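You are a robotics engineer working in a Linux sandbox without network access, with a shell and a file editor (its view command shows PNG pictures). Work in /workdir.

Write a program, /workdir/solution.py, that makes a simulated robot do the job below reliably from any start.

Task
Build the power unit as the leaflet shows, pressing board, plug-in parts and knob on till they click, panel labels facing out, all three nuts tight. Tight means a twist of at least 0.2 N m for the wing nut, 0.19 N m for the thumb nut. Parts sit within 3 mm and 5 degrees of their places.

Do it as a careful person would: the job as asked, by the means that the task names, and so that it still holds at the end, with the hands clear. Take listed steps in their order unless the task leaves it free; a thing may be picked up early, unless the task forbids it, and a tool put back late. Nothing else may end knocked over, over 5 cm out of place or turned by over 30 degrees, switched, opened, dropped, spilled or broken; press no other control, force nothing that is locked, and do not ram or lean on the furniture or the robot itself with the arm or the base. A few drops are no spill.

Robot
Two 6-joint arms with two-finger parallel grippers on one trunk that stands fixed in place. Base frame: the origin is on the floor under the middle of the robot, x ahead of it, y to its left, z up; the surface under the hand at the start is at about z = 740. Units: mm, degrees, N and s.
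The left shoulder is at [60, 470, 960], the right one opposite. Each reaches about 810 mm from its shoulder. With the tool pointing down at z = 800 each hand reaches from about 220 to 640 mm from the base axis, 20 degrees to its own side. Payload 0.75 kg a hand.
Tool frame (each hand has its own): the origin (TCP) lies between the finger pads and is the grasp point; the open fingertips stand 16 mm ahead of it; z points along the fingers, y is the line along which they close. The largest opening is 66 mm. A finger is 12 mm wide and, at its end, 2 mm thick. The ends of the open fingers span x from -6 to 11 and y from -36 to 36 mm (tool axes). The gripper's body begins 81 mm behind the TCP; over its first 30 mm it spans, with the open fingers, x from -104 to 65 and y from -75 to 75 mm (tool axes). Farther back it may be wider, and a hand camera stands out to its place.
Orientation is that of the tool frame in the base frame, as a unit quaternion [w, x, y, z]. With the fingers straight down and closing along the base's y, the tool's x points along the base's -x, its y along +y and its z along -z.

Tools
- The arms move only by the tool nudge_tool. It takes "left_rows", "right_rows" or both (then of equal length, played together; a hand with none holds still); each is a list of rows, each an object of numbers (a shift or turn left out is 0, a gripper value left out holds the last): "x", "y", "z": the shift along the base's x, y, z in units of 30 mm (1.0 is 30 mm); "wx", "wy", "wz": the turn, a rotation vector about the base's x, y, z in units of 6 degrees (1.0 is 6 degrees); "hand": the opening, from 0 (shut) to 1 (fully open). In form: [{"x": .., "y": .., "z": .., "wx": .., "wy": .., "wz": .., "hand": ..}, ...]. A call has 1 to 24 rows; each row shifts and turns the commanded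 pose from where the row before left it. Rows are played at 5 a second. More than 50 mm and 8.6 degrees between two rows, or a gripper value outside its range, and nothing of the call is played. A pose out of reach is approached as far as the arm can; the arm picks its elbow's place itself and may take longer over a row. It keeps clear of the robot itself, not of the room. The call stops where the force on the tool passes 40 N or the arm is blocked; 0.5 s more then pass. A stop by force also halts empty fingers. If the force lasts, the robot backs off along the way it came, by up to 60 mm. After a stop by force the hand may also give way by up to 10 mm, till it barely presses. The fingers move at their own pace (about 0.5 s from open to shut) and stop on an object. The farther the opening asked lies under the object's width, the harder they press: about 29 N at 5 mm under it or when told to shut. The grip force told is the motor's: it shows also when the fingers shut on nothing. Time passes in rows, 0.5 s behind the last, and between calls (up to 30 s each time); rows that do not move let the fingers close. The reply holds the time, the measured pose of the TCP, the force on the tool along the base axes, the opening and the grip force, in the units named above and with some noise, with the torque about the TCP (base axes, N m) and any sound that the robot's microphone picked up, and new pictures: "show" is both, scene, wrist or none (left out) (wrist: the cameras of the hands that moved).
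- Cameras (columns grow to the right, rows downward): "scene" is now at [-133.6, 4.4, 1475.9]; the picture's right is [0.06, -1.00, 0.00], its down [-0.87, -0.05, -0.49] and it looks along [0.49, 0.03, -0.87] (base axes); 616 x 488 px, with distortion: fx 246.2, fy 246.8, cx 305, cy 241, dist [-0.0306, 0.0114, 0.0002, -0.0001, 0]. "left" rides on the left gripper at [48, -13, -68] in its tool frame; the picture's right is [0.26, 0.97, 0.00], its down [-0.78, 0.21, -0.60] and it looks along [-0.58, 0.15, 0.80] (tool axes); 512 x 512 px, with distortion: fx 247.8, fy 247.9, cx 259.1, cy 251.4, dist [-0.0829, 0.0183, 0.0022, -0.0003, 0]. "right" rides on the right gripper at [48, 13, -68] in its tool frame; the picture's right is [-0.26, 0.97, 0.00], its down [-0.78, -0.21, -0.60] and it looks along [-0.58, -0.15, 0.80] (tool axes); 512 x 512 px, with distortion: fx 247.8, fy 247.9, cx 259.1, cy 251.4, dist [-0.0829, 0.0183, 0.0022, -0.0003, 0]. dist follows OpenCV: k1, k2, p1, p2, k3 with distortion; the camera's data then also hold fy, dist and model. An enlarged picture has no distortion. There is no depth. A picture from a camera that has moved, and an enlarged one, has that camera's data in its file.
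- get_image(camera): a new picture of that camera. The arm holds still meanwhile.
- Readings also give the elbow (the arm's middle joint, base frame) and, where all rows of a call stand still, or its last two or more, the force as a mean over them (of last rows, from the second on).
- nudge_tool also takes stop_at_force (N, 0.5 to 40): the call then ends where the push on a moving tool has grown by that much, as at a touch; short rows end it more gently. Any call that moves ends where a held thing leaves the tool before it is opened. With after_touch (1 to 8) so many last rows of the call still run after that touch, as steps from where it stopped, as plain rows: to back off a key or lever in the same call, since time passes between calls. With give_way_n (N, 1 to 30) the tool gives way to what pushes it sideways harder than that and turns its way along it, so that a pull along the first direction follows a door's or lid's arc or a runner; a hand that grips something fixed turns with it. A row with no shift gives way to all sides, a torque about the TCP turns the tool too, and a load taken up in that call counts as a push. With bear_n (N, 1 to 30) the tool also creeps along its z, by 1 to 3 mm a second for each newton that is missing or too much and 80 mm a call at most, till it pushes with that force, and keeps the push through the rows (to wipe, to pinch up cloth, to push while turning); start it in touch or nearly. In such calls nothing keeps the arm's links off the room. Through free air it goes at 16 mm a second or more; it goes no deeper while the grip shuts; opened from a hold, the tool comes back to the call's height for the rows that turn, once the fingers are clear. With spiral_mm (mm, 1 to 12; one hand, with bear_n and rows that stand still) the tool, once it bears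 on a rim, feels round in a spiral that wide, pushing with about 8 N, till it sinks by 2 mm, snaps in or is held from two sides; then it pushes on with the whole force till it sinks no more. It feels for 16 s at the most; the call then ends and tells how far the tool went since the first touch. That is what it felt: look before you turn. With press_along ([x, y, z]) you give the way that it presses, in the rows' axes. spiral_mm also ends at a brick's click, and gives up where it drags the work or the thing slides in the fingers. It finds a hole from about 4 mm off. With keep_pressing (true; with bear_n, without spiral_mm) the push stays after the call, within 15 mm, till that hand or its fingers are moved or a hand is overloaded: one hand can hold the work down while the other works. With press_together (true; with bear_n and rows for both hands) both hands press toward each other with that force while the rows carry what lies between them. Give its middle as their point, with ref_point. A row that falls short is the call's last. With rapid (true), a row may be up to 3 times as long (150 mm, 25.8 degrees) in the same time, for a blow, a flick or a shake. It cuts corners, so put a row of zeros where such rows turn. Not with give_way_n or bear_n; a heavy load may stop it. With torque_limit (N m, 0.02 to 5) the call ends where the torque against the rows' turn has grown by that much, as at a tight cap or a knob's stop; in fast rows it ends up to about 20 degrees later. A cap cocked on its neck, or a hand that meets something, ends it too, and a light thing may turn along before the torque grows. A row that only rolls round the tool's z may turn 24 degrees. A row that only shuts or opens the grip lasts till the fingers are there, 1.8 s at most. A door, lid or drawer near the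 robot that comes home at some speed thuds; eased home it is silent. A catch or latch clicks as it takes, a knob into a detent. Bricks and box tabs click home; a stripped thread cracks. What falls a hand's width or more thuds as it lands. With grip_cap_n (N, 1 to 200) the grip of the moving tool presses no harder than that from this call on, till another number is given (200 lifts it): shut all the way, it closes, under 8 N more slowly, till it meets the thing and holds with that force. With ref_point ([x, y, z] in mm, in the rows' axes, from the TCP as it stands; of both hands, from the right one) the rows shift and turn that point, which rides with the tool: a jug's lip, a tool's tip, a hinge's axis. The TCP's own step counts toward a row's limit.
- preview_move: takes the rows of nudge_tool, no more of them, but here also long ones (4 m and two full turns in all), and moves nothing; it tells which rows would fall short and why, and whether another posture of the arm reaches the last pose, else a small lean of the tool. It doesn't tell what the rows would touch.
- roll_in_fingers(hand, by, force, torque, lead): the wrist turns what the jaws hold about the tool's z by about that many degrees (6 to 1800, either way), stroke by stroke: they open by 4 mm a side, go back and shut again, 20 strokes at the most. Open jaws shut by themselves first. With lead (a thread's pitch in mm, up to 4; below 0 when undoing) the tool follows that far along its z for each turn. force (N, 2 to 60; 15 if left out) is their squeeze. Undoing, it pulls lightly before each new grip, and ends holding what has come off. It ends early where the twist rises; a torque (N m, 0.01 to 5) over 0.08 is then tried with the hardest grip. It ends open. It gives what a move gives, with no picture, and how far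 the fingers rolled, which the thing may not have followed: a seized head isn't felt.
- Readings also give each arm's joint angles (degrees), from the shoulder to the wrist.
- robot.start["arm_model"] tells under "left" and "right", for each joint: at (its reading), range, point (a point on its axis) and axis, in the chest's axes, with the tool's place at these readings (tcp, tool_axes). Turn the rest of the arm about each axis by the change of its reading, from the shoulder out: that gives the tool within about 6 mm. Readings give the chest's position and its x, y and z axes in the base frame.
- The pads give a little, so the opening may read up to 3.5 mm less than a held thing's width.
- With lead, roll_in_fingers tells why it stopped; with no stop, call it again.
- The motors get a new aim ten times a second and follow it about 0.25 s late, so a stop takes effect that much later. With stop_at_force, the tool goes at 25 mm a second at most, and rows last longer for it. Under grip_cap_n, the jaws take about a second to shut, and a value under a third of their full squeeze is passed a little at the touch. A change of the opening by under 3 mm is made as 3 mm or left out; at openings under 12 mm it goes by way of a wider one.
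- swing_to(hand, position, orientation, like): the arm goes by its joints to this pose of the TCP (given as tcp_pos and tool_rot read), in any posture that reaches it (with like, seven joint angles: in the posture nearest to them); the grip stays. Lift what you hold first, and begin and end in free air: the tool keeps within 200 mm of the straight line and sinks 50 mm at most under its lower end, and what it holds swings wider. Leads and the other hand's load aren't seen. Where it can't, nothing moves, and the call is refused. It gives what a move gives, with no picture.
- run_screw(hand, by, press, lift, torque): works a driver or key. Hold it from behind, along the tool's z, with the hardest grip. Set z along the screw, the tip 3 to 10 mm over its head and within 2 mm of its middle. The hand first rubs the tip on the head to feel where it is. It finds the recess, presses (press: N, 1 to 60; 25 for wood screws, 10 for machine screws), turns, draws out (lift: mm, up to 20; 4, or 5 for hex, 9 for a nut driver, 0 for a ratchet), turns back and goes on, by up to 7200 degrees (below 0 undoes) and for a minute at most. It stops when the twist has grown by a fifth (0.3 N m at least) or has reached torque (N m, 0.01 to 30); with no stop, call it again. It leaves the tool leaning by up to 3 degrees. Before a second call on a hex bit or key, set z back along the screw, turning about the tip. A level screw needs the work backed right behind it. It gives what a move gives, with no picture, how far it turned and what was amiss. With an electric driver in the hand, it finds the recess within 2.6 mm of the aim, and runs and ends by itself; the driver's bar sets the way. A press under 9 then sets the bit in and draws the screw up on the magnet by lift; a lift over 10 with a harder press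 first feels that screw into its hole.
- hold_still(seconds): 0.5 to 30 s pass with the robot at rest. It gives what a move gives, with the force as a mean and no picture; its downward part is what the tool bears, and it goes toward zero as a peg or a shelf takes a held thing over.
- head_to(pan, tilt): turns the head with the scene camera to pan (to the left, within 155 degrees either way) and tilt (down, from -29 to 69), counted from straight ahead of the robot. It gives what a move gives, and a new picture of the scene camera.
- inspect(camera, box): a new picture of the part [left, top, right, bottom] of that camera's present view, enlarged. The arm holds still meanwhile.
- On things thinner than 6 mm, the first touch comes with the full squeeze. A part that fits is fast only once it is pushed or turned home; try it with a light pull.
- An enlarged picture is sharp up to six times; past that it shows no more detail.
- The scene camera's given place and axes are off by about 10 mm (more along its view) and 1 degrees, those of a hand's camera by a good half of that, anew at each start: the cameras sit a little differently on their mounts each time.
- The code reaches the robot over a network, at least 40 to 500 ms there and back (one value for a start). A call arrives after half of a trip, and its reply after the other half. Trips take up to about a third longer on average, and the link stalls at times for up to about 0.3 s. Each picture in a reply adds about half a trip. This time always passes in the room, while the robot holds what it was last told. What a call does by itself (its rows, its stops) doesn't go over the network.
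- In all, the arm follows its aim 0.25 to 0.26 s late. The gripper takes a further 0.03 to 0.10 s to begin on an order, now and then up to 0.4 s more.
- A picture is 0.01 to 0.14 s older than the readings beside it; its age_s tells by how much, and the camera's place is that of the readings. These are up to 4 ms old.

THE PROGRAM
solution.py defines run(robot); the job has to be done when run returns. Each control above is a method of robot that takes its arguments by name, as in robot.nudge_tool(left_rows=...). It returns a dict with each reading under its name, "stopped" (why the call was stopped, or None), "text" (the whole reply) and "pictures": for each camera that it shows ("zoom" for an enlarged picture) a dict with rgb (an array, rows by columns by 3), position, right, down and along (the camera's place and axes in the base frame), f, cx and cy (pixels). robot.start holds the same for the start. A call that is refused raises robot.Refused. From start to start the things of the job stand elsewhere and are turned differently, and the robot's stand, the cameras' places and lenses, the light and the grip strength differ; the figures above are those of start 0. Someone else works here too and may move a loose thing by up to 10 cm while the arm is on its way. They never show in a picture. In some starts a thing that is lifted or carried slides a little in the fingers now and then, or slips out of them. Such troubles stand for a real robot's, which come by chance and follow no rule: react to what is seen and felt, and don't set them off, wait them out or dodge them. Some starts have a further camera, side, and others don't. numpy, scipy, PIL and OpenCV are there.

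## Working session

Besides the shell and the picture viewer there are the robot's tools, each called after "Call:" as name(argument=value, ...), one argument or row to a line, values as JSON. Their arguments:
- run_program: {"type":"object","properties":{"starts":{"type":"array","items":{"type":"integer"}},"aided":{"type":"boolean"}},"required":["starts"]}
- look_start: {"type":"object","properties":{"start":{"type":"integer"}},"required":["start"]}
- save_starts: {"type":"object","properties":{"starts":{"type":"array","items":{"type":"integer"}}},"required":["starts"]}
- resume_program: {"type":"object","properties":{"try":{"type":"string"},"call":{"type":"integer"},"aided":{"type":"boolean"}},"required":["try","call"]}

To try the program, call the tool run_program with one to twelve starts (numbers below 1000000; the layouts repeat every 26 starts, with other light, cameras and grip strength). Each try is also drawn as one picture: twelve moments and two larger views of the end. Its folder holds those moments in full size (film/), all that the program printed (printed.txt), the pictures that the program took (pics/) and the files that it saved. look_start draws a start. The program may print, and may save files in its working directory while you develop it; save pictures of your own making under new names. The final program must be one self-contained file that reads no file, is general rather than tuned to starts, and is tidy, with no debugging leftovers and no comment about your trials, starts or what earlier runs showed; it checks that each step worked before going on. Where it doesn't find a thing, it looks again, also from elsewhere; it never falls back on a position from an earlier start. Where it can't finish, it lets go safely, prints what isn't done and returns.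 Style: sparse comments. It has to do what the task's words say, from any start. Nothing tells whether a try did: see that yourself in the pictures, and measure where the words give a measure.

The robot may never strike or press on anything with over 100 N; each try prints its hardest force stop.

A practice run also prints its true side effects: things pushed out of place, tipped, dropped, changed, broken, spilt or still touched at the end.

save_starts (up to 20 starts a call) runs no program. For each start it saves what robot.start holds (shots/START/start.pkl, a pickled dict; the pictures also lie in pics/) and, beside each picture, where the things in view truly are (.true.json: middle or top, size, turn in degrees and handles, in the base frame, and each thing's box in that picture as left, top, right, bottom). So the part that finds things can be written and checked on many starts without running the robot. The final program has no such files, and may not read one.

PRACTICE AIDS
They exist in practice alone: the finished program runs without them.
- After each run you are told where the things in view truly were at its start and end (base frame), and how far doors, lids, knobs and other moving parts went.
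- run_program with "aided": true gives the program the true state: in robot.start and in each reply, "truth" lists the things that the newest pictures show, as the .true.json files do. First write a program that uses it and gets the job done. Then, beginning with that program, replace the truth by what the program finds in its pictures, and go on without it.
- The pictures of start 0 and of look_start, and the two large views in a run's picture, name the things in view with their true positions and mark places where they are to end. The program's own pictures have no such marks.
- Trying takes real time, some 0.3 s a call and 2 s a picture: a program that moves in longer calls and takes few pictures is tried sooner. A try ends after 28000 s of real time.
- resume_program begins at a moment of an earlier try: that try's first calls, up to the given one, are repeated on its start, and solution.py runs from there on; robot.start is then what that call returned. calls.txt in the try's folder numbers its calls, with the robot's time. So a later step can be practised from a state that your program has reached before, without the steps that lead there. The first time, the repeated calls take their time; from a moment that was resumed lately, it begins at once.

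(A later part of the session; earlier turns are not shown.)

```bash
cd /workdir && cat src/e_arm.py src/f_motion.py
```

```text
# ---------------------------------------------------------------- the arms' geometry

SHOULDERS = {"left": np.array([60.0, 470.0, 960.0]), "right": np.array([60.0, -470.0, 960.0])}
MOUNTS = {"left": shift(47.52, -12.33, -68.22) @ turn((-0.54383, -0.41802, 1.26411)),
          "right": shift(48.38, 12.69, -67.25) @ turn((-0.4474, -0.58219, 1.7591))}
AXES = (2, 1, 1, 2, 1, 2)
LINKS = np.array([(0, 0, 0), (59.55, 0, 300), (0, 0, 200), (0, 0, 100), (0, 0, 104.75), (0, 0, 95)])
UPPER_ARM, FOREARM, HAND = norm(LINKS[1]), 300.0, 199.75
CRANK = np.arctan2(LINKS[1, 0], LINKS[1, 2])
LOWEST = np.array([-165, -55, 30, -115, 12, -166]) * DEG
HIGHEST = np.array([165, 68.5, 145, 115, 118, 166]) * DEG
WEIGHTS = np.array([0, 7.8, 3.2, 4.1, 1.1, 8.3])
CENTRES = np.array([(0, 0, 0), (21, 0, 226), (0, 0, 106), (0, 7, 51), (-11, 0, 47), (-18, 0, 6)])


def chain(base, q):
    """The frames of the six joints and of the tool."""
    frames, T = [], base
    for axis, angle, link in zip(AXES, q, LINKS):
        frames.append(T @ turn(np.eye(3)[axis] * angle))
        T = frames[-1] @ shift(link)
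    return np.array(frames + [T])


def jacobian(frames, point):
    axes = frames[np.arange(6), :3, AXES]
    return np.c_[np.cross(axes, point - frames[:6, :3, 3]), axes].T


def gravity(frames):
    """Torque of the arm's weight on each joint, N mm."""
    return sum(-w * jacobian(frames, apply(frames[i], c))[2] * (np.arange(6) <= i)
               for i, (w, c) in enumerate(zip(WEIGHTS, CENTRES)) if w)


def joints_for(T):
    """Joint angles for tool poses given from the shoulder; out of reach, the elbow is nearly straight."""
    R = T[..., :3, :3]
    x, y, z = np.moveaxis(T[..., :3, 3] - HAND * R[..., 2], -1, 0)
    waist, r = np.arctan2(y, x), np.hypot(x, y)
    bend = np.arccos(np.clip((r * r + z * z - UPPER_ARM ** 2 - FOREARM ** 2) / (2 * UPPER_ARM * FOREARM), -1, 0.985))
    lean = np.arctan2(r, z) - np.arctan2(FOREARM * np.sin(bend), UPPER_ARM + FOREARM * np.cos(bend))
    cw, sw = np.cos(waist)[..., None], np.sin(waist)[..., None]
    cp, sp = np.cos(lean + bend)[..., None], np.sin(lean + bend)[..., None]
    out, side = cw * R[..., 0, :] + sw * R[..., 1, :], cw * R[..., 1, :] - sw * R[..., 0, :]
    under, ahead = cp * out - sp * R[..., 2, :], sp * out + cp * R[..., 2, :]
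    return np.stack([waist, lean - CRANK, bend + CRANK, np.arctan2(side[..., 2], under[..., 2]),
                     np.arccos(np.clip(ahead[..., 2], -1, 1)), np.arctan2(ahead[..., 1], -ahead[..., 0])], -1)


def slack(q):
    """The angle left to the nearest joint limit."""
    return np.minimum(q - LOWEST, HIGHEST - q).min(-1)


class Kinematics:
    """Where the tool and its camera truly are for given motor angles. The unknown errors are those of
    the shoulder's seat (6), the camera's mount (6), the joints' zeros (6), sag (6) and runout (12)."""

    SPREAD = np.r_[[2.5] * 3, [0.4 * DEG] * 3, [0.5] * 3, [0.3 * DEG] * 3, np.array([1, 1, 1, 3, 3, 3]) * DEG,
                   np.array([0.01, 0.08, 0.08, 0.2, 0.2, 0.5]) * DEG / 1000, [0.25 * DEG] * 12]

    def __init__(self, side):
        self.shoulder, self.mount, self.errors = shift(SHOULDERS[side]), MOUNTS[side], np.zeros(len(self.SPREAD))

    @property
    def base(self):
        return moved(self.shoulder, self.errors[:6])

    @property
    def eye(self):
        return moved(self.mount, self.errors[6:12])

    def causes(self, q):
        return np.array([np.ones(6), gravity(chain(self.shoulder, q)), np.sin(q), np.cos(q)])

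    def bent(self, q):
        return (self.causes(q) * self.errors[12:].reshape(4, 6)).sum(0)

    def tool(self, q):
        return chain(self.base, q + self.bent(q))[-1]

    def rough_joints(self, T):
        return joints_for(inv(self.base) @ T) - self.errors[12:18]

    def joints(self, T):
        q = self.rough_joints(T)
        return q + self.errors[12:18] - self.bent(q)

    def strain(self, tools):
        """How awkward it is to come down on these poses; infinite out of reach."""
        q, above = self.rough_joints(tools), self.rough_joints(raised(tools, 60))
        elbow, pitch = np.moveaxis(np.minimum(q, above)[..., (2, 4)], -1, 0) / DEG
        room = np.minimum(slack(q), slack(above)) / DEG
        cost = ((np.maximum(55 - elbow, 0) / 25) ** 3 + (np.maximum(35 - pitch, 0) / 30) ** 2
                + np.maximum(6 - room, 0) / 20 + np.maximum(elbow - 120, 0) / 50 + 0.01 * q[..., 5] ** 2)
        return np.where(room > 0, cost, np.inf)

    def camera(self, q):
        """The camera's pose, and its motion per error."""
        frames = chain(self.base, q + self.bent(q))
        T = frames[-1] @ self.eye
        J, seat = jacobian(frames, T[:3, 3]), np.eye(6)
        seat[:3, 3:] = -skew(T[:3, 3] - frames[0, :3, 3])
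        return T, np.hstack([seat, np.kron(np.eye(2), frames[-1, :3, :3]), *[J * c for c in self.causes(q)]])


# ---------------------------------------------------------------- moving an arm with soft, sticky joints

STIFFNESS = np.array([43, 265, 227, 78, 37, 10.4]) * 1000
SAG = np.array([0, 0.133, 0.11, 0, 0, 0]) * DEG / 1000
PLAY = np.array([0.13, 0.0, 0.38, 0.17, 0.15, 0.2]) * DEG
OPENING = 66.0
ROW_UNITS = np.repeat((30, 6 * DEG), 3)
DOWN = ry(np.pi)
PARK = np.array([0, -20, 115, 0, 85, 0]) * DEG


class Trouble(Exception):
    """A step did not go as planned."""


class Stopped(Trouble):
    """The robot ended a move early."""


class Arm:
    def __init__(self, robot, side):
        self.robot, self.side, self.shoulder = robot, side, shift(SHOULDERS[side])
        self.heard, self.balance, self.lens = "", np.ones(3, np.float32), None
        self.note(robot.start)
        self.kin = Kinematics(side)
        self.aim = self.q + self.lead(self.q, 0)

    def nominal(self, q):
        return chain(self.shoulder, q)[-1]

    def note(self, reply):
        q = np.delete(reply[self.side + "_joint angles"], 2) * DEG
        q[[0, 3, 5]] *= -1 if self.side == "left" else 1
        frames = chain(self.shoulder, q)
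        J = jacobian(frames, frames[-1, :3, 3])[:3]
        miss = reply[self.side + "_tcp_pos"] - frames[-1, :3, 3]
        self.reply, self.q = reply, q + J.T @ np.linalg.solve(J @ J.T + 250 ** 2 * np.eye(3), miss)
        self.width = reply[self.side + "_width"]
        self.heard += "".join(line for line in reply["text"].splitlines() if line.startswith("heard"))

    @property
    def tool(self):
        return self.kin.tool(self.q)

    @property
    def clicked(self):
        return "click" in self.heard or "snap" in self.heard

    def lead(self, q, way):
        """How far the aim lies ahead of joints that move this way."""
        torque = gravity(chain(self.shoulder, q))
        return way * (PLAY + (0, 0.1 * DEG / 1000 * max(torque[1], 2000), 0, 0, 0, 0)) - SAG * torque

    def leverage(self, q):
        """The motion of the pads per motion of the joints."""
        frames = chain(self.kin.base, q + self.kin.bent(q))
        return jacobian(frames, apply(frames[-1], PAD))

    def nudge(self, steps, width=None, **options):
        rows = [dict(zip(("x", "y", "z", "wx", "wy", "wz"), (step / ROW_UNITS).tolist())) for step in steps]
        if width is not None:
            rows[0]["hand"] = float(np.clip(width / OPENING, 0, 1))
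        for i in range(0, len(rows), 24):
            self.note(self.robot.nudge_tool(**{self.side + "_rows": rows[i:i + 24]}, **options))
            if self.reply["stopped"]:
                self.aim = self.q + self.lead(self.q, 0)
                raise Stopped(f"the {self.side} arm was stopped: {self.reply['stopped']}")

    def grip(self, width, **options):
        self.nudge(np.zeros((2, 6)), width, **options)

    def play(self, path, width=None, push=None, **options):
        """Leads the joints through the path, a row each; with `push`, against something, with a force and torque each."""
        steps, last, T = [], self.q, self.nominal(self.aim)
        rest = self.lead(last, 0)
        way = np.clip((self.aim - last - rest) / (self.lead(last, 1) - rest), -1, 1)
        if push is not None:
            way = np.sign(push[0] @ self.leverage(last)) * (0, push[0][2] != 0, 0, 0, 0, push[0][5] != 0)
        for i, q in enumerate(path):
            way = np.clip(way + (q - last) / (0.03 * DEG), -1, 1)
            self.aim = q + self.lead(q, way) + (0 if push is None else push[i] @ self.leverage(q) / STIFFNESS)
            last, before, T = q, T, self.nominal(self.aim)
            steps.append(offset(before, T))
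        parts = int(max(norm(steps[0][:3]) / 45, norm(steps[0][3:]) / (8.3 * DEG))) + 1
        self.nudge([steps[0] / parts] * parts + steps[1:], width, **options)
        if push is None:
            self.aim = self.q + self.lead(self.q, way)

    def bear(self, force, torque=0.0):
        """Presses down and twists clockwise (N mm) where the hand stands."""
        self.play([self.q] * 2, push=[np.array([0, 0, -force, 0, 0, -torque])] * 2)

    def jiggle(self, twist):
        """Bears down lightly while it leans to all sides in turn, and twists to and fro."""
        pushes = [(1.5 * np.cos(a), 1.5 * np.sin(a), -3, 0, 0, 6000 * twist * np.sin(1.5 * a)) for a in np.arange(12) * 60 * DEG]
        self.play([self.q] * 13, push=np.array([*pushes, (0, 0, -2, 0, 0, 0)]))

    def creep(self, move, free=True):
        """Shifts the hand without turning its aim, which it follows far more steadily."""
        before, frames = self.q, chain(self.shoulder, self.q)
        gain = self.leverage(self.q) @ np.linalg.inv(jacobian(frames, frames[-1, :3, 3]))
        step, rows = np.linalg.solve(gain[:3, :3], move), int(norm(move) / 4) + 1
        self.aim = joints_for(inv(self.shoulder) @ shift(step) @ self.nominal(self.aim))
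        self.nudge([np.r_[step / rows, 0, 0, 0]] * rows)
        if free:
            way = np.sign(self.q - before) * (abs(self.q - before) > 0.15 * DEG)
            self.aim = self.q + np.clip(self.aim - self.q, *(self.lead(self.q, np.where(way, way, k)) for k in (-1, 1)))

    def paced(self, path, speed=40.0):
        """The dense joint path in rows of at most `speed` mm, easing in and out."""
        path = np.array(path)
        poses = [self.nominal(q) for q in path]
        steps = np.array([offset(a, b) for a, b in zip(poses, poses[1:])])
        length = np.r_[0, np.cumsum(np.maximum(norm(steps[:, :3], axis=1) / speed, norm(steps[:, 3:], axis=1) / (7.4 * DEG)))]
        n = int(length[-1] + 1) + (length[-1] > 0.5)
        pace = np.minimum(np.minimum(np.arange(n), np.arange(n)[::-1]) + 0.5, 1)
        at = np.cumsum(pace) / pace.sum() * length[-1]
        return np.array([np.interp(at, length, joint) for joint in path.T]).T

    def follow(self, path, width=None, speed=40.0):
        self.play(self.paced(path, speed), width)

    def swing(self, q, width=None):
        self.follow(np.linspace(self.q, q, 20), width)

    def line(self, start, end, step):
        d = offset(start, end)
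        n = int(max(norm(d[:3]) / step, norm(d[3:]) / (6 * DEG))) + 1
        return [self.kin.joints(moved(start, d * k / n)) for k in range(1, n + 1)]

    def slide(self, T, speed=12.0, width=None):
        self.play(self.line(self.tool, T, speed), width)

    def rise(self, height, speed=12.0):
        self.slide(raised(self.tool, height), speed)

    def miss(self, T, points):
        """How far sideways these points of the tool are from where T puts them."""
        return norm((apply(T, points) - apply(self.tool, points))[..., :2], axis=-1).max()

    def bearings(self, T):
        out = unit((T - self.shoulder)[:3, 3] * (1, 1, 0))
        return np.array([out, np.cross(UP, out), UP])

    def aloft(self, T, height, reserve):
        return shift((reserve, reserve, height) @ self.bearings(T)) @ T

    def poise(self, T, point, slant=1.0):
        """Comes down over T on a slant, so that no joint has to turn back through its play."""
        if self.tool[2, 3] < T[2, 3] + 24:
            self.slide(self.aloft(T, 32, 3.5 * slant))
        self.slide(self.aloft(T, 17, 2.2 * slant), 8)
        self.close_in(self.aloft(T, 7, 0.7 * slant), point)

    def close_in(self, T, point):
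        axes, radius = self.bearings(T), norm((T - self.shoulder)[:2, 3])
        out, side, up = axes @ (apply(T, point) - apply(self.tool, point))
        if -0.1 < side < 0.4:
            side = 0
        else:
            side += (np.sign(side) * PLAY[0] - self.aim[0] + self.q[0]) * radius * (0.8 if side > 0 else 0.5)
        self.creep((min(out, 0), side, min(up, 0)) @ axes)

    def sink(self, steps):
        """Goes straight down by these steps; True if the hand is held up."""
        short = 0.0
        for step in steps:
            height = self.tool[2, 3]
            self.creep(-step * UP, free=False)
            short = max(0.7 * short + 0.9 * step - height + self.tool[2, 3], 0)
            if short > 2.3:
                return True
        return False

    def travel(self, T, relief, width=None, load=np.zeros((0, 3))):
        """Takes the hand and its load over everything to T."""
        points = np.vstack([hand_at(self.width), hand_at(width or 0), load])
        ends = np.array([self.q, self.kin.joints(T)])
        drawn_in = np.where((1, 0, 0, 0, 0, 1), ends, PARK)
        for straight, corners in ((True, ends), (False, ends), (False, [ends[0], *drawn_in, ends[1]])):
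            way = [q for a, b in zip(corners, corners[1:])
                   for q in np.linspace(a, b, 3 + int((abs(b - a) * (30, 30, 25, 12, 12, 8)).max()))]
            poses = np.array([self.kin.tool(q) for q in way])
            if straight:
                poses[:, :3, 3] = np.linspace(poses[0, :3, 3], T[:3, 3], len(poses))
            lift = np.maximum(relief.lift(posed(poses, points)) + 16, 0)
            z = np.pad(poses[:, 2, 3] + np.minimum(lift, 170), 1)
            z = np.max([z[2:], z[1:-1], z[:-2]], 0)
            poses[:, 2, 3] = np.minimum(np.maximum.accumulate(z), np.maximum.accumulate(z[::-1])[::-1])
            path = np.array([self.q, *self.line(self.tool, poses[0], 15), *map(self.kin.joints, poses[1:]),
                             *self.line(poses[-1], T, 15)])
            if lift.max() < 170 and slack(path).min() > -7 * DEG and abs(np.diff(path, axis=0)).max() < 25 * DEG:
                break
        if poses[0, 2, 3] > self.tool[2, 3] + 25:
            start = len(self.line(self.tool, poses[0], 15))
            self.follow(path[:start + 1], speed=25)
            path = np.vstack([self.q, path[start:]])
        self.follow(path, width, 30 if len(load) else 40)

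    def close_view(self, points, margin):
        """An enlarged picture of these points and `margin` mm around them."""
        p = apply(inv(self.tool @ self.kin.eye), points)
        p[:, 2] = np.maximum(p[:, 2], 0.6 * norm(p[:, :2], axis=1))
        pixels = np.clip(cv2.projectPoints(p, 0 * UP, 0 * UP, *self.lens)[0][:, 0], 0, 512)
        half = np.clip(np.ptp(pixels, axis=0).max() / 2 + margin * self.lens[0][0, 0] / p[:, 2].mean(), 50, 256)
        middle = np.clip((pixels.min(0) + pixels.max(0)) / 2, half, 512 - half)
        return self.picture([*(middle - half), *(middle + half)] if half < 215 else None)

    def picture(self, box=None):
        if box is None:
            picture = self.robot.get_image(camera=self.side)["pictures"][self.side]
            self.lens = lens_of(picture)
        else:
            picture = self.robot.inspect(camera=self.side, box=[int(b) for b in box])["pictures"]["zoom"]
        view = View(picture)
        view.arm, view.width = self, self.width
        view.q = joints_for(inv(self.shoulder) @ view.read @ inv(MOUNTS[self.side]))
        return self.locate(view)

    def locate(self, view):
        view.tool = self.kin.tool(view.q)
        view.pose, view.hand = view.tool @ self.kin.eye, finger_bodies(view.tool, view.width)
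        return view
```

```bash
cd /workdir && cat src/i_things.py src/j_plan.py
```

```text
# ---------------------------------------------------------------- how parts are gripped, and where they go

PAD = np.array([3.7, 0.0, 14.0])
YAWS = 24
ANY_TURN = np.array([rz(2 * np.pi * k / YAWS) for k in range(YAWS)])
DECISIVE = 20.0


def hand_points(fine):
    """Points on the shut hand's underside in tool axes, and how far each moves per mm of opening."""
    points = []
    for side, d in product((-1, 1), (0, 3, 6, 10, 14, 19, 25, 32, 40, 49, 59, 70) if fine else (0, 18, 40, 65)):
        gap = 5.5 if fine else 20
        xs = np.linspace(-1.3 - 0.364 * d, 8.7 + 0.218 * d + 8 * (d > 55), 2 + int((10 + 0.6 * d) / gap))
        ys = np.linspace(1.65 + 0.377 * d, 0.1 * d, 1 + int(0.28 * d / gap + 0.5))
        points += [(x, side * y, TIP - d, side / 2) for x in xs for y in ys]
    for x0, x1, half, z in ((-24, 24, 82, -75), (40, 58, 22, -68), (65, 66, 25, -81), (-110, -40, 25, -88), (-112, -110, 25, -135),
                            (-30, 30, 30, -140), (-30, 30, 30, -210)):
        points += [(x, y, z, 0) for x in np.linspace(x0, x1, 1 + round((x1 - x0) / 22))
                   for y in np.linspace(-half, half, 1 + round(half / 11))]
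    points = np.array(points)
    return points[:, :3], points[:, 3:] * (0, 1, 0)


HAND_POINTS = {fine: hand_points(fine) for fine in (False, True)}


def hand_at(width, fine=False):
    points, motion = HAND_POINTS[fine]
    return points + np.asarray(width)[..., None, None] * motion


class Kind:
    """A sort of part. A pinch is the closing axis, the width there and the point between the pads.
    `same` and `alike` count the turns about z that leave the part as it is, or nearly so."""

    def __init__(self, name, pinches, same=1, alike=1, lying="z", fallen="", most=140):
        self.name, self.shape, self.round = name, SHAPES[name], same == YAWS
        self.same, self.twins = ANY_TURN[::YAWS // same], ANY_TURN[::YAWS // alike]
        self.lying, self.rests = rests(self.shape, lying), rests(self.shape, lying + fallen)
        grasps = []
        for (axis, width, point), flip, lean in product(pinches, (0, 180)[:1 + same % 2], range(-180, 180, 10)):
            frame = {"x": rz(90 * DEG), "y": np.eye(4), "z": rx(90 * DEG)}[axis]
            G = shift(point) @ frame @ rz(flip * DEG) @ ry(lean * DEG) @ DOWN @ shift(-PAD)
            if (axis == "z" or abs(lean) <= most) and self.shape.distance(apply(G, hand_at(width + 3, True))).min() > 0.3:
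                grasps.append((G, width))
        self.grasps, self.widths = np.array([g[0] for g in grasps]), np.array([g[1] for g in grasps])
        low, high = self.shape.low, self.shape.high
        xs, ys = (np.linspace(low[k], high[k], 2 + int((high[k] - low[k]) / 18)) for k in (0, 1))
        self.hull = np.array(list(product(xs, ys, (low[2], high[2])[:1 + (self.shape.radius < 50)])))
        if self.round:
            self.hull[:, :2] *= np.minimum(1, high[0] / (norm(self.hull[:, :2], axis=1, keepdims=True) + 1e-9))

    def lookalikes(self, pose):
        """Other ways in which the part could lie on this spot."""
        middle, floor = apply(pose, self.shape.middle), apply(pose, self.shape.corners)[:, 2].min()
        for rest in self.rests:
            axis = np.argmin(abs(rest[2, :3]))
            first = heading(pose[:, np.argmin(abs(pose[2, :3]))]) - heading(rest[:, axis])
            for T in ANY_TURN[:YAWS // len(self.same) if abs(rest[2, 2]) > 0.9 else YAWS:2]:
                yield shift(*middle[:2], floor) @ T @ rz(first) @ rest


KINDS = {kind.name: kind for kind in (
    Kind("chassis", []),
    Kind("rack", []),
    Kind("fuse holder", []),
    Kind("lid", [("y", 13, (0, 0, 21))], most=40),
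    Kind("board", [("x", 22, (-4.7, 2, 16)), ("y", 22, (-4.7, 2, 14))], most=50),
    Kind("front panel", [("y", 2, (0, 0, 49))], alike=2, most=30),
    Kind("rear panel", [("y", 2, (0, 0, 49))], alike=2, most=30),
    Kind("fuse", [("y", 14, (0, 0, 7))], same=2, most=40),
    Kind("transformer", [("y", 54, (0, 0, 18))], same=YAWS, fallen="x"),
    Kind("seat", [("y", 20, (0, 0, 9.5))], same=YAWS, most=50),
    Kind("relay", [("x", 20, (0, 0, 20)), ("y", 28, (0, 0, 20)), ("z", 32, (0, 0, 16))], alike=2, lying="zxy"),
    Kind("capacitor", [("x", 23.5, (0, 0, 29)), ("y", 23.5, (0, 0, 29)), ("z", 43, (0, 0, 21.5))],
         alike=4, lying="zx"),
    Kind("terminal block", [("x", 40, (0, 0, 16)), ("y", 14, (0, 0, 16)), ("z", 24, (0, 0, 12))],
         alike=2, lying="zy", fallen="xZ"),
    Kind("knob", [("y", 24, (0, 0, 9))], same=YAWS, fallen="x"),
    Kind("choke", [("x", 25, (0, 0, 14)), ("y", 25, (0, 0, 14))], alike=2, fallen="xy"),
    Kind("thumb nut", [("y", 25.5, (0, 0, 7))], same=YAWS, most=50),
    Kind("disc", [("y", 46, (0, 0, 6))], same=YAWS, most=50),
    Kind("fan", [("x", 15, (0, 0, 38)), ("y", 50, (0, 0, 38))], alike=2, fallen="x"),
    Kind("heat sink", [("x", 50, (0, 0, 21)), ("y", 30, (0, 0, 21))], same=2, fallen="xy"),
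    Kind("wing nut", [("x", 34, (0, 0, 10))], same=2, most=50))}


class Site:
    """A part's place on its host. The part meets the host `entry` mm above it, and has found its way in
    when less than `snug` mm are left. It comes down from a little aside (`shy`) if a wall is near."""

    def __init__(self, part, host, place, entry, snug=3.5, clicks=False, torque=0.0, shy=(0, 0, 0)):
        self.part, self.host, self.pose, self.entry, self.snug = part, host, shift(place), entry, snug
        self.clicks, self.torque, self.shy = clicks, torque, shy


STEPS = [
    Site("seat", "chassis", (-80, 34, 6), 53),
    Site("board", "chassis", (40, 0, 11), 9, 5, clicks=True, shy=(-8, 0, 0)),
    Site("transformer", "chassis", (-80, 34, 9), 12),
    Site("disc", "chassis", (-80, 34, 39), 20),
    Site("wing nut", "chassis", (-80, 34, 48), 11, 14, torque=0.2),
    Site("choke", "board", (-48, -38, 2), 6, clicks=True),
    Site("capacitor", "board", (-50, 2, 2), 6, clicks=True),
    Site("capacitor", "board", (-50, 40, 2), 6, clicks=True),
    Site("heat sink", "board", (34, 40, 2), 6, clicks=True),
    Site("relay", "board", (-6, -42, 2), 6, clicks=True),
    Site("fuse", "board", (43, -8, 7), 11, 4, clicks=True),
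    Site("fuse", "board", (43, -40, 7), 11, 4, clicks=True),
    Site("terminal block", "chassis", (70, -98, 6), 6, clicks=True),
    Site("fan", "chassis", (-80, -40, 6), 16),
    Site("front panel", "chassis", (0, -75, 6), 62),
    Site("rear panel", "chassis", (0, 75, 6), 62),
    Site("lid", "chassis", (0, 0, 68), 15),
    Site("knob", "lid", (70, -48, 4), 12.5, clicks=True),
    Site("thumb nut", "chassis", (-126, 0, 70), 13, 16, torque=0.19),
    Site("thumb nut", "chassis", (126, 0, 70), 13, 16, torque=0.19)]


class Thing:
    """A thing in the room; once built in, it rides on its host."""

    def __init__(self, name, pose):
        self.name, self.kind, self.shape = name, KINDS[name], SHAPES[name]
        self.host, self.local, self.fallen = None, pose, False
        self.votes = np.zeros(len(self.kind.twins))

    @property
    def pose(self):
        return self.host.pose @ self.local if self.host else self.local

    @pose.setter
    def pose(self, T):
        if self.host:
            self.host.pose = T @ inv(self.local)
        else:
            self.local = T

    @property
    def middle(self):
        return apply(self.pose, self.shape.middle)

    @property
    def told(self):
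        """Whether it is known which way round it is."""
        return (self.votes[0] - self.votes[1:] >= DECISIVE).all()

    def vote(self, votes):
        votes = self.votes + votes
        self.pose, votes = self.pose @ self.kind.twins[votes.argmax()], np.roll(votes, -votes.argmax())
        self.votes = votes - votes[1:].max()


class Load:
    """A thing in a hand: its pose in tool axes, once the fingers have centred it."""

    def __init__(self, arm, thing, grasp, width):
        self.arm, self.thing, self.width, self.score = arm, thing, width, 0.0
        T = inv(arm.tool) @ thing.pose
        pad, closing = apply(T @ grasp, PAD), (T @ grasp)[:3, 1]
        square = turn(unit(np.cross(closing, (0, 1, 0))) * np.arccos(min(closing[1], 1)))
        self.pose = shift(0, -pad[1], 0) @ about(pad, square) @ T

    @property
    def held(self):
        return self.arm.width > 0.35 * self.width

    @property
    def hull(self):
        return apply(self.pose, self.thing.kind.hull)


# ---------------------------------------------------------------- planning

ROBOT = Shape([block(0, 160, -700, 1000, 0, 145, "grey")])
LEAFLET_STAIRS = Shape([block(x, 220, -222, 222, 0, (x + 6) * np.tan(LEAFLET_LEAN), "white") for x in range(-4, 150, 6)])


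def within_reach(cells, reach):
    return np.min([norm(cells - shoulder[:2], axis=-1) for shoulder in SHOULDERS.values()], 0) < reach


class Relief:
    """Heights over the bench in cells of 1 mm, widened by 10 mm and, for fine checks, by 2 mm."""

    CORNER = np.array([0, -750, BENCH])

    def __init__(self, bodies):
        self.maps = np.zeros((2, 1800, 1050), np.uint8)
        solids = [apply(T, np.vstack([s.bottom, s.top])) - self.CORNER for shape, T in bodies for s in shape.solids]
        for p in sorted(solids, key=lambda p: p[:, 2].max()):
            outline, height = cv2.convexHull(np.int32(p[:, :2] * 8)), int(np.clip(p[:, 2].max() + 0.8, 1, 255))
            for layer, margin in zip(self.maps, (10, 2)):
                cv2.fillConvexPoly(layer, outline, height, shift=3)
                cv2.polylines(layer, [outline], True, height, 2 * margin, shift=3)

    def height(self, points, fine=False):
        x, y = np.moveaxis(np.clip(points[..., :2] - self.CORNER[:2] + 0.5, 0, (1049, 1799)).astype(int), -1, 0)
        height = self.maps[np.int8(fine), y, x]
        return np.where(height == 255, 1000.0, height)

    def lift(self, points, fine=False):
        """How far the points have to rise to be clear."""
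        return (BENCH + self.height(points, fine) - points[..., 2]).max(-1)

    def pinch(self, tools, widths, fine=False):
        """The same for the hand; its body is given more room than its fingers."""
        points = hand_at(widths, fine)
        body = HAND_POINTS[fine][1][:, 1] == 0
        return self.lift(posed(tools, points) - np.where(body, 7, 1)[:, None] * UP, fine & ~body)


def grasp_costs(arms, relief, poses, grasps, widths, tight, askew=0.15):
    """The cost of holding a part at each pose, with each arm, by each grasp."""
    table = np.full((len(poses), len(arms), len(grasps)), np.inf, np.float32)
    up = poses[:, 2, :3] @ grasps[:, :3, :3]
    pairs = np.argwhere((abs(up[..., 1]) < askew) & (up[..., 2] < -np.cos(48 * DEG + askew / 2)))
    for k in range(0, len(pairs), 1500):
        g, p = pairs[k:k + 1500].T
        tools = poses[p] @ grasps[g]
        cost = np.array([arm.kin.strain(tools) for arm in arms]).T
        near = np.isfinite(cost).any(1)
        g, p, tools, cost = g[near], p[near], tools[near], cost[near]
        extra = np.where(relief.pinch(tools, widths[g] + 6) > 0, np.inf, 0)
        if tight:
            i = np.flatnonzero(extra)
            for room, price in ((5, 0.3), (10, 0.1)):
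                extra[i[relief.pinch(tools[i], widths[g[i]] + room, True) < 0]] = price
        tilt = np.arccos(np.clip(-tools[:, 2, 2], -1, 1))
        table[p, :, g] = cost + (extra + 0.3 * tilt + 1.2 * tilt ** 2 + 5 * tools[:, 2, 1] ** 2)[:, None]
    return table


def cells_of(points):
    x, y = np.moveaxis(np.rint((points[..., :2] - Finder.CELLS[0, 0]) / 4).astype(int), -1, 0)
    return np.clip(x, 0, Finder.CELLS.shape[0] - 1), np.clip(y, 0, Finder.CELLS.shape[1] - 1)


Pick = namedtuple("Pick", "cost arm approach grasp width")


class Route:
    """The cheapest ways for a part to its goal, with stops on the bench to change hand or grip."""

    def __init__(self, arms, kind, relief, goals):
        self.arms, self.kind, self.relief, self.goals = arms, kind, relief, goals
        self.stops, self.worth = np.zeros((0, len(kind.same), 4, 4)), np.zeros(0)
        self.ahead = 3 * self.costs(goals, kind.grasps, kind.widths, True).min(0, initial=np.inf)

    def costs(self, *how):
        return grasp_costs(self.arms, self.relief, *how)

    def add_stops(self, free, rests, near):
        """Lets the part be set down in the free cells, rather near these points. With no goal, it stays there."""
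        kind, cells = self.kind, Finder.CELLS
        room = 4 * cv2.distanceTransform(np.uint8(free & (self.relief.height(cells, True) == 0)), cv2.DIST_L2, 5)
        turned = np.array([rz(2 * np.pi * k / YAWS) @ rest for rest in rests
                           for k in range(YAWS // len(kind.same) if abs(rest[2, 2]) > 0.9 else YAWS)])
        detour = sum(norm(cells - point[:2], axis=2) ** 2 for point in near) ** 0.5
        merit = np.minimum(room, kind.shape.radius + 35) - 0.06 * detour
        merit[(room < np.sort(kind.shape.high - kind.shape.low)[1] / 2 + 7) | ~within_reach(cells, 620)] = -np.inf
        stops, prices = [], []
        while np.isfinite(merit.max()) and len(stops) < 30 * len(turned):
            spot = np.unravel_index(merit.argmax(), merit.shape)
            merit[norm(cells - cells[spot], axis=2) < (20 if kind.shape.radius > 70 else 45)] = -np.inf
            poses = shift(*cells[spot], BENCH) @ turned
            gaps = room[cells_of(posed(poses, kind.hull))].min(1)
            stops += list(poses[gaps > 7])
            prices += list(0.8 + 4 / gaps[gaps > 7] + detour[spot] / 3000)
        self.stops = np.reshape(stops, (-1, 1, 4, 4)) @ kind.same
        table = self.costs(self.stops.reshape(-1, 4, 4), kind.grasps, kind.widths, False)
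        table = table.reshape(*self.stops.shape[:2], *table.shape[1:]).min(1)
        onward = self.ahead if len(self.goals) else 0
        for _ in range(5):
            self.worth = prices + (table + onward).min((1, 2))
            np.minimum(self.ahead, (table + self.worth[:, None, None]).min(0, initial=np.inf), out=self.ahead)

    def pick(self, pose):
        """The best way to begin from this pose. At a pinch, the fingers meet the part askew and turn it."""
        kind, best = self.kind, Pick(np.inf, None, None, None, 0)
        for a in np.array([0, 12, -12, 24, -24, 33, -33]) * DEG:
            if best.cost > self.ahead.min() + 2 + 4 * abs(a):
                turned = about(apply(pose, kind.shape.middle), rz(a)) @ pose
                across = kind.widths / np.cos(a) + 16 * np.tan(abs(a))
                total = (self.costs(turned @ kind.same, kind.grasps, across, True, 0.45) + self.ahead
                         + np.where(across < 61, 4 * abs(a), np.inf))
                s, arm, g = np.unravel_index(total.argmin(), total.shape)
                grasp = kind.same[s] @ kind.grasps[g]
                if total.min() < best.cost:
                    best = Pick(total.min(), self.arms[arm], inv(pose) @ turned @ grasp, grasp, kind.widths[g])
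        return best

    def put(self, arm, grasp, width):
        """The cost of the best pose for the part held so, that pose, and whether it is the goal."""
        a, held = self.arms.index(arm), (grasp[None], np.array([width]))
        stops = self.stops.reshape(-1, 4, 4)
        total = np.r_[3 * self.costs(self.goals, *held, True, 0.3)[:, a, 0],
                      self.costs(stops, *held, False, 0.4)[:, a, 0] + np.repeat(self.worth, len(self.kind.same)), np.inf]
        best = total.argmin()
        return total[best], np.concatenate([self.goals, stops, [np.eye(4)]])[best], best < len(self.goals)
```

```bash
cd /workdir && cat src/k_world.py src/m_build.py
```

```text
# ---------------------------------------------------------------- what is where

LOOKOUTS = {
    "left": [(-55, 5, 95, 0, 85, -65), (-25, 15, 85, -5, 100, -15), (-30, 20, 85, 10, 55, -35),
             (-60, 50, 45, 20, 100, -120), (-5, 5, 120, -60, 45, -100), (20, 10, 90, -5, 60, -145),
             (30, -5, 95, 0, 65, -140), (10, 20, 100, -10, 90, 5), (15, 15, 80, 5, 105, 25),
             (10, -5, 120, 30, 60, 85), (5, 15, 90, 25, 75, 115), (-30, 10, 110, 45, 55, 130),
             (-50, 0, 125, 50, 35, 60), (-55, 45, 50, 25, 80, 90)],
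    "right": [(25, 20, 80, 10, 95, 40), (55, 5, 90, 10, 70, 135), (35, 10, 115, 40, 50, 115),
              (-15, 5, 115, 50, 55, 65), (45, 20, 70, -15, 105, -90), (55, 45, 55, -30, 75, -75),
              (50, 20, 95, -40, 40, -90), (50, 35, 60, -30, 70, -150), (45, 5, 115, -35, 60, -160),
              (30, 15, 80, -15, 65, -155), (25, 10, 90, -35, 65, -150)]}
STOCK = {"rack": [("front panel", shift(0, -20, 4)), ("rear panel", shift(0, 20, 4))],
         "fuse holder": [("fuse", shift(0, -18, 8)), ("fuse", shift(0, 18, 8))]}
LANDMARKS = ["lid", "board", "chassis", "seat"]
SUNDRIES = ["rack", "fuse holder", "transformer", "relay", "capacitor", "capacitor", "terminal block", "knob",
            "choke", "thumb nut", "thumb nut", "disc", "fan", "heat sink", "wing nut"]
RESTING = spread(6, 1.5, 0.7, 12)


def joined(bodies):
    return Shape([s.at(T) for shape, T in bodies for s in shape.solids])


def level(T):
    return shift(*T[:2, 3], BENCH) @ rz(heading(T[:, 0]))


class World:
    """What is where, as far as the hand cameras have shown it."""

    def __init__(self, arms):
        self.arms, self.things, self.leaflet, self.free = arms, [], None, None

    def named(self, name):
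        return next(thing for thing in self.things if thing.name == name)

    def bodies(self, *without):
        return [(thing.shape, thing.pose) for thing in self.things if thing not in without]

    def relief(self, *without):
        room = [(ROBOT, shift(0, 0, BENCH))] + ([] if self.leaflet is None else [(LEAFLET_STAIRS, self.leaflet)])
        return Relief(room + self.bodies(*without))

    def look_around(self, change=0):
        views = []
        for arm in self.arms:
            for k, q in enumerate(LOOKOUTS[arm.side]):
                arm.swing(np.add(q, change) * DEG, (66, 66, 45, 66, 20)[k % 5])
                views.append(arm.picture())
            arm.swing(PARK)
        return views

    def finder(self, views, *without):
        finder = Finder(views)
        if self.leaflet is not None:
            finder.explain(SHAPES["leaflet"], self.leaflet, wholly=True)
        for body in self.bodies(*without):
            finder.explain(*body)
        return finder

    def learn(self, views):
        """Finds the arms' errors."""
        for arm in self.arms:
            find_mount(arm, [view for view in views if view.arm is arm])
        matches = match_features([view.arm.locate(view) for view in views])
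        calibrate(self.arms, views, matches, (8, 6, 4, 3, 2, 1, 0.5, 0.3, 0.2, 0.15, 0.15))
        self.leaflet, self.things = find_leaflet(views, matches), []
        self.recognise(views, LANDMARKS)
        sightings = [sightings_of(views, thing.shape, thing.pose, self.bodies(thing)) for thing in self.things]
        calibrate(self.arms, views, matches, (0.2, 0.15, 0.15, 0.15), sightings)
        self.leaflet, self.things = find_leaflet(views, matches), []

    def recognise(self, views, names):
        """Adds the named things that the views show, and returns the names of the others."""
        finder, missing = self.finder(views), []
        top, open_top = finder.bench()
        for name in names:
            stock = STOCK.get(name, [])
            shape = joined([(SHAPES[part], T) for part, T in [(name, np.eye(4)), *stock]])
            covered = finder.covered()
            area = grown(top, -2) & ~grown(covered, 2) if name == "wing nut" else grown(top, 1) & ~covered
            if shape.radius < 50:
                bulky = grown(grown(~grown(open_top | covered, 1) & ~(finder.bare & grown(open_top, 4)), -9), 13)
                area &= ~bulky | (finder.CELLS[..., 0] < 550)
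            fits = finder.find(shape, KINDS[name].lying, area & within_reach(finder.CELLS, 740))
            note(name[:5] + " " + "/".join("%.0f" % (100 * f.score) for f in fits[:2]))  #D
            if fits and fits[0].score > 0.5:
                finder.explain(shape, fits[0].pose)
                self.things += [Thing(name, fits[0].pose), *[Thing(part, fits[0].pose @ T) for part, T in stock]]
            else:
                missing.append(name)
            for view in views:
                view.blurred = {}
        self.free = top & (finder.bare | grown(finder.covered(), 5))
        return missing

    def survey(self):
        for arm in reversed(self.arms):
            arm.swing(PARK)
        views = []
        for change in (0, (6, -3, 0, 0, 0, 15), (-6, -3, 0, 0, 0, -10)):
            views = views[::2] + self.look_around(change)
            self.learn(views)
            missing = self.recognise(views, LANDMARKS + SUNDRIES)
            if not missing:
                return
        raise Trouble("not found: " + ", ".join(missing))

    def make_way(self, arm):
        """Parks the other arm."""
        for other in self.arms:
            if other is not arm and abs(other.q - PARK).max() > 5 * DEG:
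                other.travel(other.kin.tool(PARK), self.relief())

    def face(self, point, distance, direction, arms):
        """Takes a camera to where it has the point in free view, from about that direction."""
        relief, options = self.relief(), []
        turns = np.array([rz(yaw * DEG) @ ry(lean * DEG) @ DOWN for yaw in range(0, 360, 15) for lean in range(-30, 30, 10)])
        for arm, far in product(arms, (1, 1.4, 2)):
            tools = shift(point) @ turns @ shift(-apply(arm.kin.eye, far * distance * unit(np.array([0, -0.25, 1]))))
            cost = (arm.kin.strain(tools) + 4 * (1 - unit((tools @ arm.kin.eye)[:, :3, 3] - point) @ unit(direction))
                    + 0.6 * far + 0.1 * abs(arm.kin.rough_joints(tools) - arm.q).max(1))
            cost[relief.pinch(tools, OPENING) > -25] = np.inf
            options.append((cost.min(), arm, tools[cost.argmin()]))
        cost, arm, T = min(options, key=lambda option: option[0])
        if not np.isfinite(cost):
            raise Trouble("no camera gets there")
        self.make_way(arm)
        arm.travel(T, relief, OPENING)
        return arm

    def directions(self, point, count):
        """Directions to look from, the first from the nearest shoulder."""
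        first = heading(min(SHOULDERS.values(), key=lambda shoulder: norm(shoulder - point)) - point)
        return [np.array([np.cos(a), np.sin(a), 1.3]) for a in first + np.array([0, 100, -100, 180, 50, -50])[:count] * DEG]

    def sight(self, arm, thing, prior, search):
        """Looks closely at a thing; True, and its pose is renewed, if it is about where it should be."""
        view, others = arm.close_view(apply(thing.pose, thing.shape.corners), search + 5), self.bodies(thing)
        f = max((fit(view, thing.shape, thing.pose, prior, others, reach) for reach in (search, 0)), key=lambda f: f.score)
        if thing.shape.radius < 50 and (f.score < 0.6 or not thing.told):
            tries = [fit(view, thing.shape, T, prior, others, 5, count=200) for T in thing.kind.lookalikes(f.pose)]
            for rough in sorted(tries, key=lambda f: -f.score)[:3]:
                other = fit(view, thing.shape, rough.pose, prior, others)
                if other.score > f.score + 0.04:
                    f, thing.votes = other, 0 * thing.votes
        colours = agreement([view], thing.shape, f.pose, others)
        log("sight", thing.name, f.score, colours, f.count, offset(thing.pose, f.pose) * U)  #D
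        snap(view, [(thing.shape, f.pose)], others, thing.name)  #D
        if f.score < 0.42 or f.score * colours < 0.2:
            return False
        thing.pose = f.pose
        if not thing.told:
            thing.vote(evidence(view, thing.shape, [f.pose @ twin for twin in thing.kind.twins], others))
            log("votes", thing.votes)  #D
        return True

    def tell_apart(self, thing):
        """Looks at a thing from several sides, till it is clear which way round it is."""
        directions = self.directions(thing.middle, 5)
        if "panel" in thing.name:
            directions = sorted((k * thing.pose[:3, 1] + 1.3 * UP for k in (-1, 1)), key=lambda d: d[0])
        for direction in directions:
            if thing.told:
                break
            arm = self.face(thing.middle, 140 + thing.shape.radius, direction, self.arms)
            if not self.sight(arm, thing, RESTING, 10):
                return False
        thing.votes[0] = max(thing.votes[0], DECISIVE)
        return True

    def sight_held(self, load):
        """Renews a thing's place in the fingers."""
        arm, thing = load.arm, load.thing
        view = arm.close_view(apply(arm.tool @ load.pose, thing.shape.corners), 9)
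        T, pad, others = view.tool @ load.pose, apply(view.tool, PAD), self.bodies(thing)
        lever = np.eye(6)
        lever[:3, 3:] = -skew(pad - T[:3, 3])
        root = np.kron(np.eye(2), view.tool[:3, :3].T) @ lever / np.array([[1.5, 0.3, 1, DEG, 4 * DEG, DEG]]).T
        f = fit(view, thing.shape, T, root.T @ root, others)
        if f.score < max(0.9 * load.score, 0.5):
            for swing in np.array([0, -12, 12, -28, 28]) * DEG:
                other = fit(view, thing.shape, about(pad, turn(swing * view.tool[:3, 1])) @ T, root.T @ root / 4, others, search=9)
                f = other if other.score > f.score + 0.03 else f
        log("held", f.score, f.count, offset(load.pose, inv(view.tool) @ f.pose) * U, arm.width)  #D
        snap(view, [(thing.shape, f.pose)], others, "held")  #D
        if f.score > 0.35:
            load.pose, load.score = inv(view.tool) @ f.pose, f.score
        thing.pose = arm.tool @ load.pose
        return f.score > 0.35

    def sight_unit(self, arm, search=0.0):
        """Renews the unit's pose as this camera sees it; False if too little of it is seen where it should be."""
        chassis, view = self.named("chassis"), arm.picture()
        frame = [thing for thing in self.things if thing is chassis or thing.host and thing.name in ("board", "lid")]
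        shape, others = joined([(thing.shape, inv(chassis.pose) @ thing.pose) for thing in frame]), self.bodies(*frame)
        f = max((fit(view, shape, level(chassis.pose), spread(2, 2, 0.4, 0.7), others, reach, 2.5, start=chassis.pose)
                 for reach in {0, search}), key=lambda f: f.score)
        log("unit", f.score, f.count, offset(chassis.pose, f.pose) * U)  #D
        snap(view, [(shape, f.pose)], others, "unit")  #D
        if f.score > 0.45 and f.count > 60:
            chassis.pose = f.pose
            return True
        return False

    def search(self, thing):
        """Finds a thing again that is not where it was: nearby first, then anywhere."""
        chassis, last, views = self.named("chassis"), thing.middle, []
        whole = [other for other in self.things if other is thing or thing is chassis and other.host]
        shape = joined([(other.shape, inv(thing.pose) @ other.pose) for other in whole])
        directions, last[2] = self.directions(last, 6), BENCH + 10
        for looks, reach in ((directions[:3], 150), (directions[3:], 250), ([], 2000)):
            for direction in looks:
                views.append(self.face(last, 270 + shape.radius, direction, self.arms).picture())
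            if not looks:
                self.make_way(None)
                views += self.look_around()
            finder = self.finder(views, *whole)
            near = norm(finder.CELLS - last[:2], axis=2) < reach
            fits = finder.find(shape, thing.kind.rests, near & grown(self.free, -1) & ~finder.covered())
            heights = self.relief(*whole).height(finder.CELLS, True)
            for floor in (6, 13, 70) if thing.fallen and not (fits and fits[0].score > 0.66) else ():
                area = near & grown(grown(heights == floor, -1), 8)
                fits += finder.find(shape, [raised(rest, floor) for rest in thing.kind.rests], area)
            log("search", thing.name, [(round(f.score, 2), apply(f.pose, shape.middle).round()) for f in fits])  #D
            best = max(fits, key=lambda f: f.score, default=None)
            if best and best.score > 0.52:
                thing.pose, thing.votes, thing.fallen = best.pose, 0 * thing.votes, False
                return
        raise Trouble(f"the {thing.name} is not to be found")

    def route(self, thing, goal):
        kind = thing.kind
        route = Route(self.arms, kind, self.relief(thing), goal @ (ANY_TURN if "nut" in thing.name else kind.same))
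        if route.pick(thing.pose)[0] > 1.1 + route.ahead.min():
            as_it_lies = [rest @ twin for rest, twin in product(kind.rests[1:], kind.twins) if (rest @ twin)[2, :3] @ thing.pose[2, :3] > 0.9]
            route.add_stops(self.free, [np.eye(4), *as_it_lies[:1]], [thing.middle, goal[:3, 3]])
        return route


# ---------------------------------------------------------------- handling parts

AIM_SHIFTS = np.array([(0, 0, 0), (0, 0, 0), (-1.2, 0, 0), (1.2, 0, 0), (0, 1.2, 0), (0, -1.2, 0), (-2.4, 0, 0), (2.4, 0, 0)])


class Hands:
    def __init__(self, robot):
        self.arms = [Arm(robot, side) for side in SHOULDERS]
        self.world, self.load = World(self.arms), None

    def opening(self, T, width, relief, most):
        """The widest opening that leaves the fingers clear of the neighbours."""
        return next((min(width + room, OPENING) for room in range(most, 5, -2)
                     if relief.pinch(T, min(width + room, OPENING), True) < 0), width + 5)

    def hover(self, arm, T, relief, least, width=None):
        points = self.load.hull if self.load else np.zeros((0, 3))
        height = max(least, relief.lift(apply(T, np.vstack([hand_at(width or arm.width), points]))) + 12)
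        self.world.make_way(arm)
        arm.travel(arm.aloft(T, height, 3.5), relief, width, points)

    def pick(self, thing, route):
        world = self.world
        for _ in range(6):
            if not thing.told and not world.tell_apart(thing):
                world.search(thing)
                continue
            cost, arm, approach, grasp, width = route.pick(thing.pose)
            if arm is None:
                raise Trouble(f"no way to grip the {thing.name} and bring it there")
            planned = thing.pose @ approach
            log("== pick", thing.name, cost, arm.side, width, np.arccos(-planned[2, 2] * 0.9999) / DEG)  #D
            self.hover(arm, planned, world.relief(), 35, self.opening(planned, width, route.relief, 30))
            if not world.sight(arm, thing, RESTING, 10):
                world.search(thing)
            elif (abs(offset(planned, thing.pose @ approach)) < np.repeat((14, 12 * DEG), 3)).all():
                break
        else:
            raise Trouble(f"lost sight of the {thing.name}")
        T = thing.pose @ approach
        arm.slide(arm.aloft(T, arm.tool[2, 3] - T[2, 3] - 6, 1.5))
        arm.poise(T, PAD, 0.6)
        arm.close_in(T, PAD)
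        log("at", offset(T, arm.tool) * U)  #D
        if arm.tool[2, 3] > T[2, 3] + 3:
            raise Trouble(f"the fingers do not get down round the {thing.name}")
        arm.grip(0)
        log("grip", arm.width, arm.reply[arm.side + "_grasp_force"])  #D
        self.load = Load(arm, thing, grasp, width)
        if not self.load.held or abs(arm.width + 1.2 - width) > 3.5:
            self.let_go(route.relief)
            raise Trouble(f"a poor grip on the {thing.name}")
        arm.rise(max(route.relief.lift(apply(thing.pose, thing.kind.hull), True), 0) + 18, 8)
        self.check_load()

    def check_load(self):
        if not self.load.held or not self.world.sight_held(self.load):
            raise Trouble(f"the {self.load.thing.name} has slipped")

    def let_go(self, relief):
        load, arm = self.load, self.load.arm
        arm.bear(0)
        if not load.thing.host:
            load.thing.pose = arm.tool @ load.pose
        self.load = None
        arm.grip(self.opening(arm.tool, max(load.width, arm.width), relief, 14))
        arm.rise(40, 10)

    def set_down(self, pose, relief):
        load, arm = self.load, self.load.arm
        self.hover(arm, pose @ inv(load.pose), relief, 32)
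        self.check_load()
        T = pose @ inv(load.pose)
        arm.poise(raised(T, -2), PAD, 0)
        met = arm.sink([2.5] * 6)
        log("down", met, offset(T, arm.tool) * U)  #D
        self.let_go(relief)
        load.thing.pose = pose
        if not met:
            raise Trouble("the bench was not felt")

    def aim(self, site, local, relief):
        """Holds the part over its site, ever anew and a little elsewhere. Yields the tool's pose with the part in place."""
        world, load, arm = self.world, self.load, self.load.arm
        host, base = world.named(site.host), np.zeros(3)
        marks = load.thing.kind.hull * (1, 1, 0) * (len(load.thing.kind.same) < YAWS and not site.torque)

        def seated():
            return host.pose @ local @ inv(load.pose)

        self.hover(arm, host.pose @ shift(site.shy) @ local @ inv(load.pose), relief, site.entry + 34)
        for change in AIM_SHIFTS:
            self.check_load()
            if not world.sight_unit(arm, 8) and load.thing.shape.radius < 70:
                world.search(world.named("chassis"))
                raise Trouble("the unit has been moved")
            aside = shift(seated()[:3, :3] @ change * (1, 1, 0) + (site.entry + 2) * UP)
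            for again in range(3):
                arm.poise(aside @ seated(), load.pose[:3, 3])
                if not again:
                    self.check_load()
                    world.sight_unit(arm)
                arm.close_in(aside @ seated(), load.pose[:3, 3])
                log("at", offset(aside @ seated() @ load.pose, arm.tool @ load.pose) * U)  #D
                if arm.miss(aside @ seated(), apply(load.pose, marks)) < 0.7 + 0.2 * again:
                    break
            yield seated()
            arm.slide(arm.aloft(seated(), site.entry + 34, 3), 8)
        raise Trouble(f"the {site.part} does not go in")

    def feed(self, site, T):
        """Lowers the part into its site, feeling its way; True if it has got past the entry."""
        arm = self.load.arm

        def height():
            return (arm.tool @ self.load.pose - T @ self.load.pose)[2, 3]

        for _ in range(3):
            long = max(height() - 16, 0)
            arm.sink([3, 3, 3, *[long / (long // 12 + 1)] * int(np.ceil(long / 12)), 3, 3, 3, 3, 3])
            before = height()
            log("sunk", offset(T @ self.load.pose, arm.tool @ self.load.pose) * U)  #D
            if before < site.snug:
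                return True
            arm.jiggle(min(2 * DEG, 1.5 / self.load.thing.shape.radius))
            log("wiggled", offset(T @ self.load.pose, arm.tool @ self.load.pose) * U)  #D
            if height() > before - 1.2:
                break
        return height() < site.snug

    def insert(self, site, local, relief):
        load, arm = self.load, self.load.arm
        for T in self.aim(site, local, relief):
            arm.heard = ""
            if self.feed(site, T):
                break
        if site.torque:
            self.tighten(site, T)
        for force in (8, 14, 20, 26) if site.clicks else ():
            if not arm.clicked:
                arm.bear(force)
                log("push", force, offset(T @ load.pose, arm.tool @ load.pose) * U, np.array(arm.reply[arm.side + "_ft_force"]))  #D
        self.let_go(relief)

    def build(self, site):
        world, host = self.world, self.world.named(site.host)
        thing = min((thing for thing in world.things if thing.name == site.part and not thing.host),
                    key=lambda thing: norm(thing.middle - host.middle))
        route = world.route(thing, host.pose @ site.pose)
        for _ in range(6):
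            if not self.load:
                self.pick(thing, route)
            cost, pose, there = route.put(self.load.arm, inv(self.load.pose), self.load.width)
            log("put", cost, there, pose[:3, 3])  #D
            if there:
                break
            self.set_down(pose, route.relief)
        arm, local = self.load.arm, inv(host.pose) @ pose
        self.insert(site, local, route.relief)
        world.sight_unit(arm)
        world.sight(arm, thing, spread(2, 2, 3, 3), 4)
        log("check", offset(host.pose @ local, thing.pose) * U, arm.heard)  #D
        thing.host, thing.local = host, local
```

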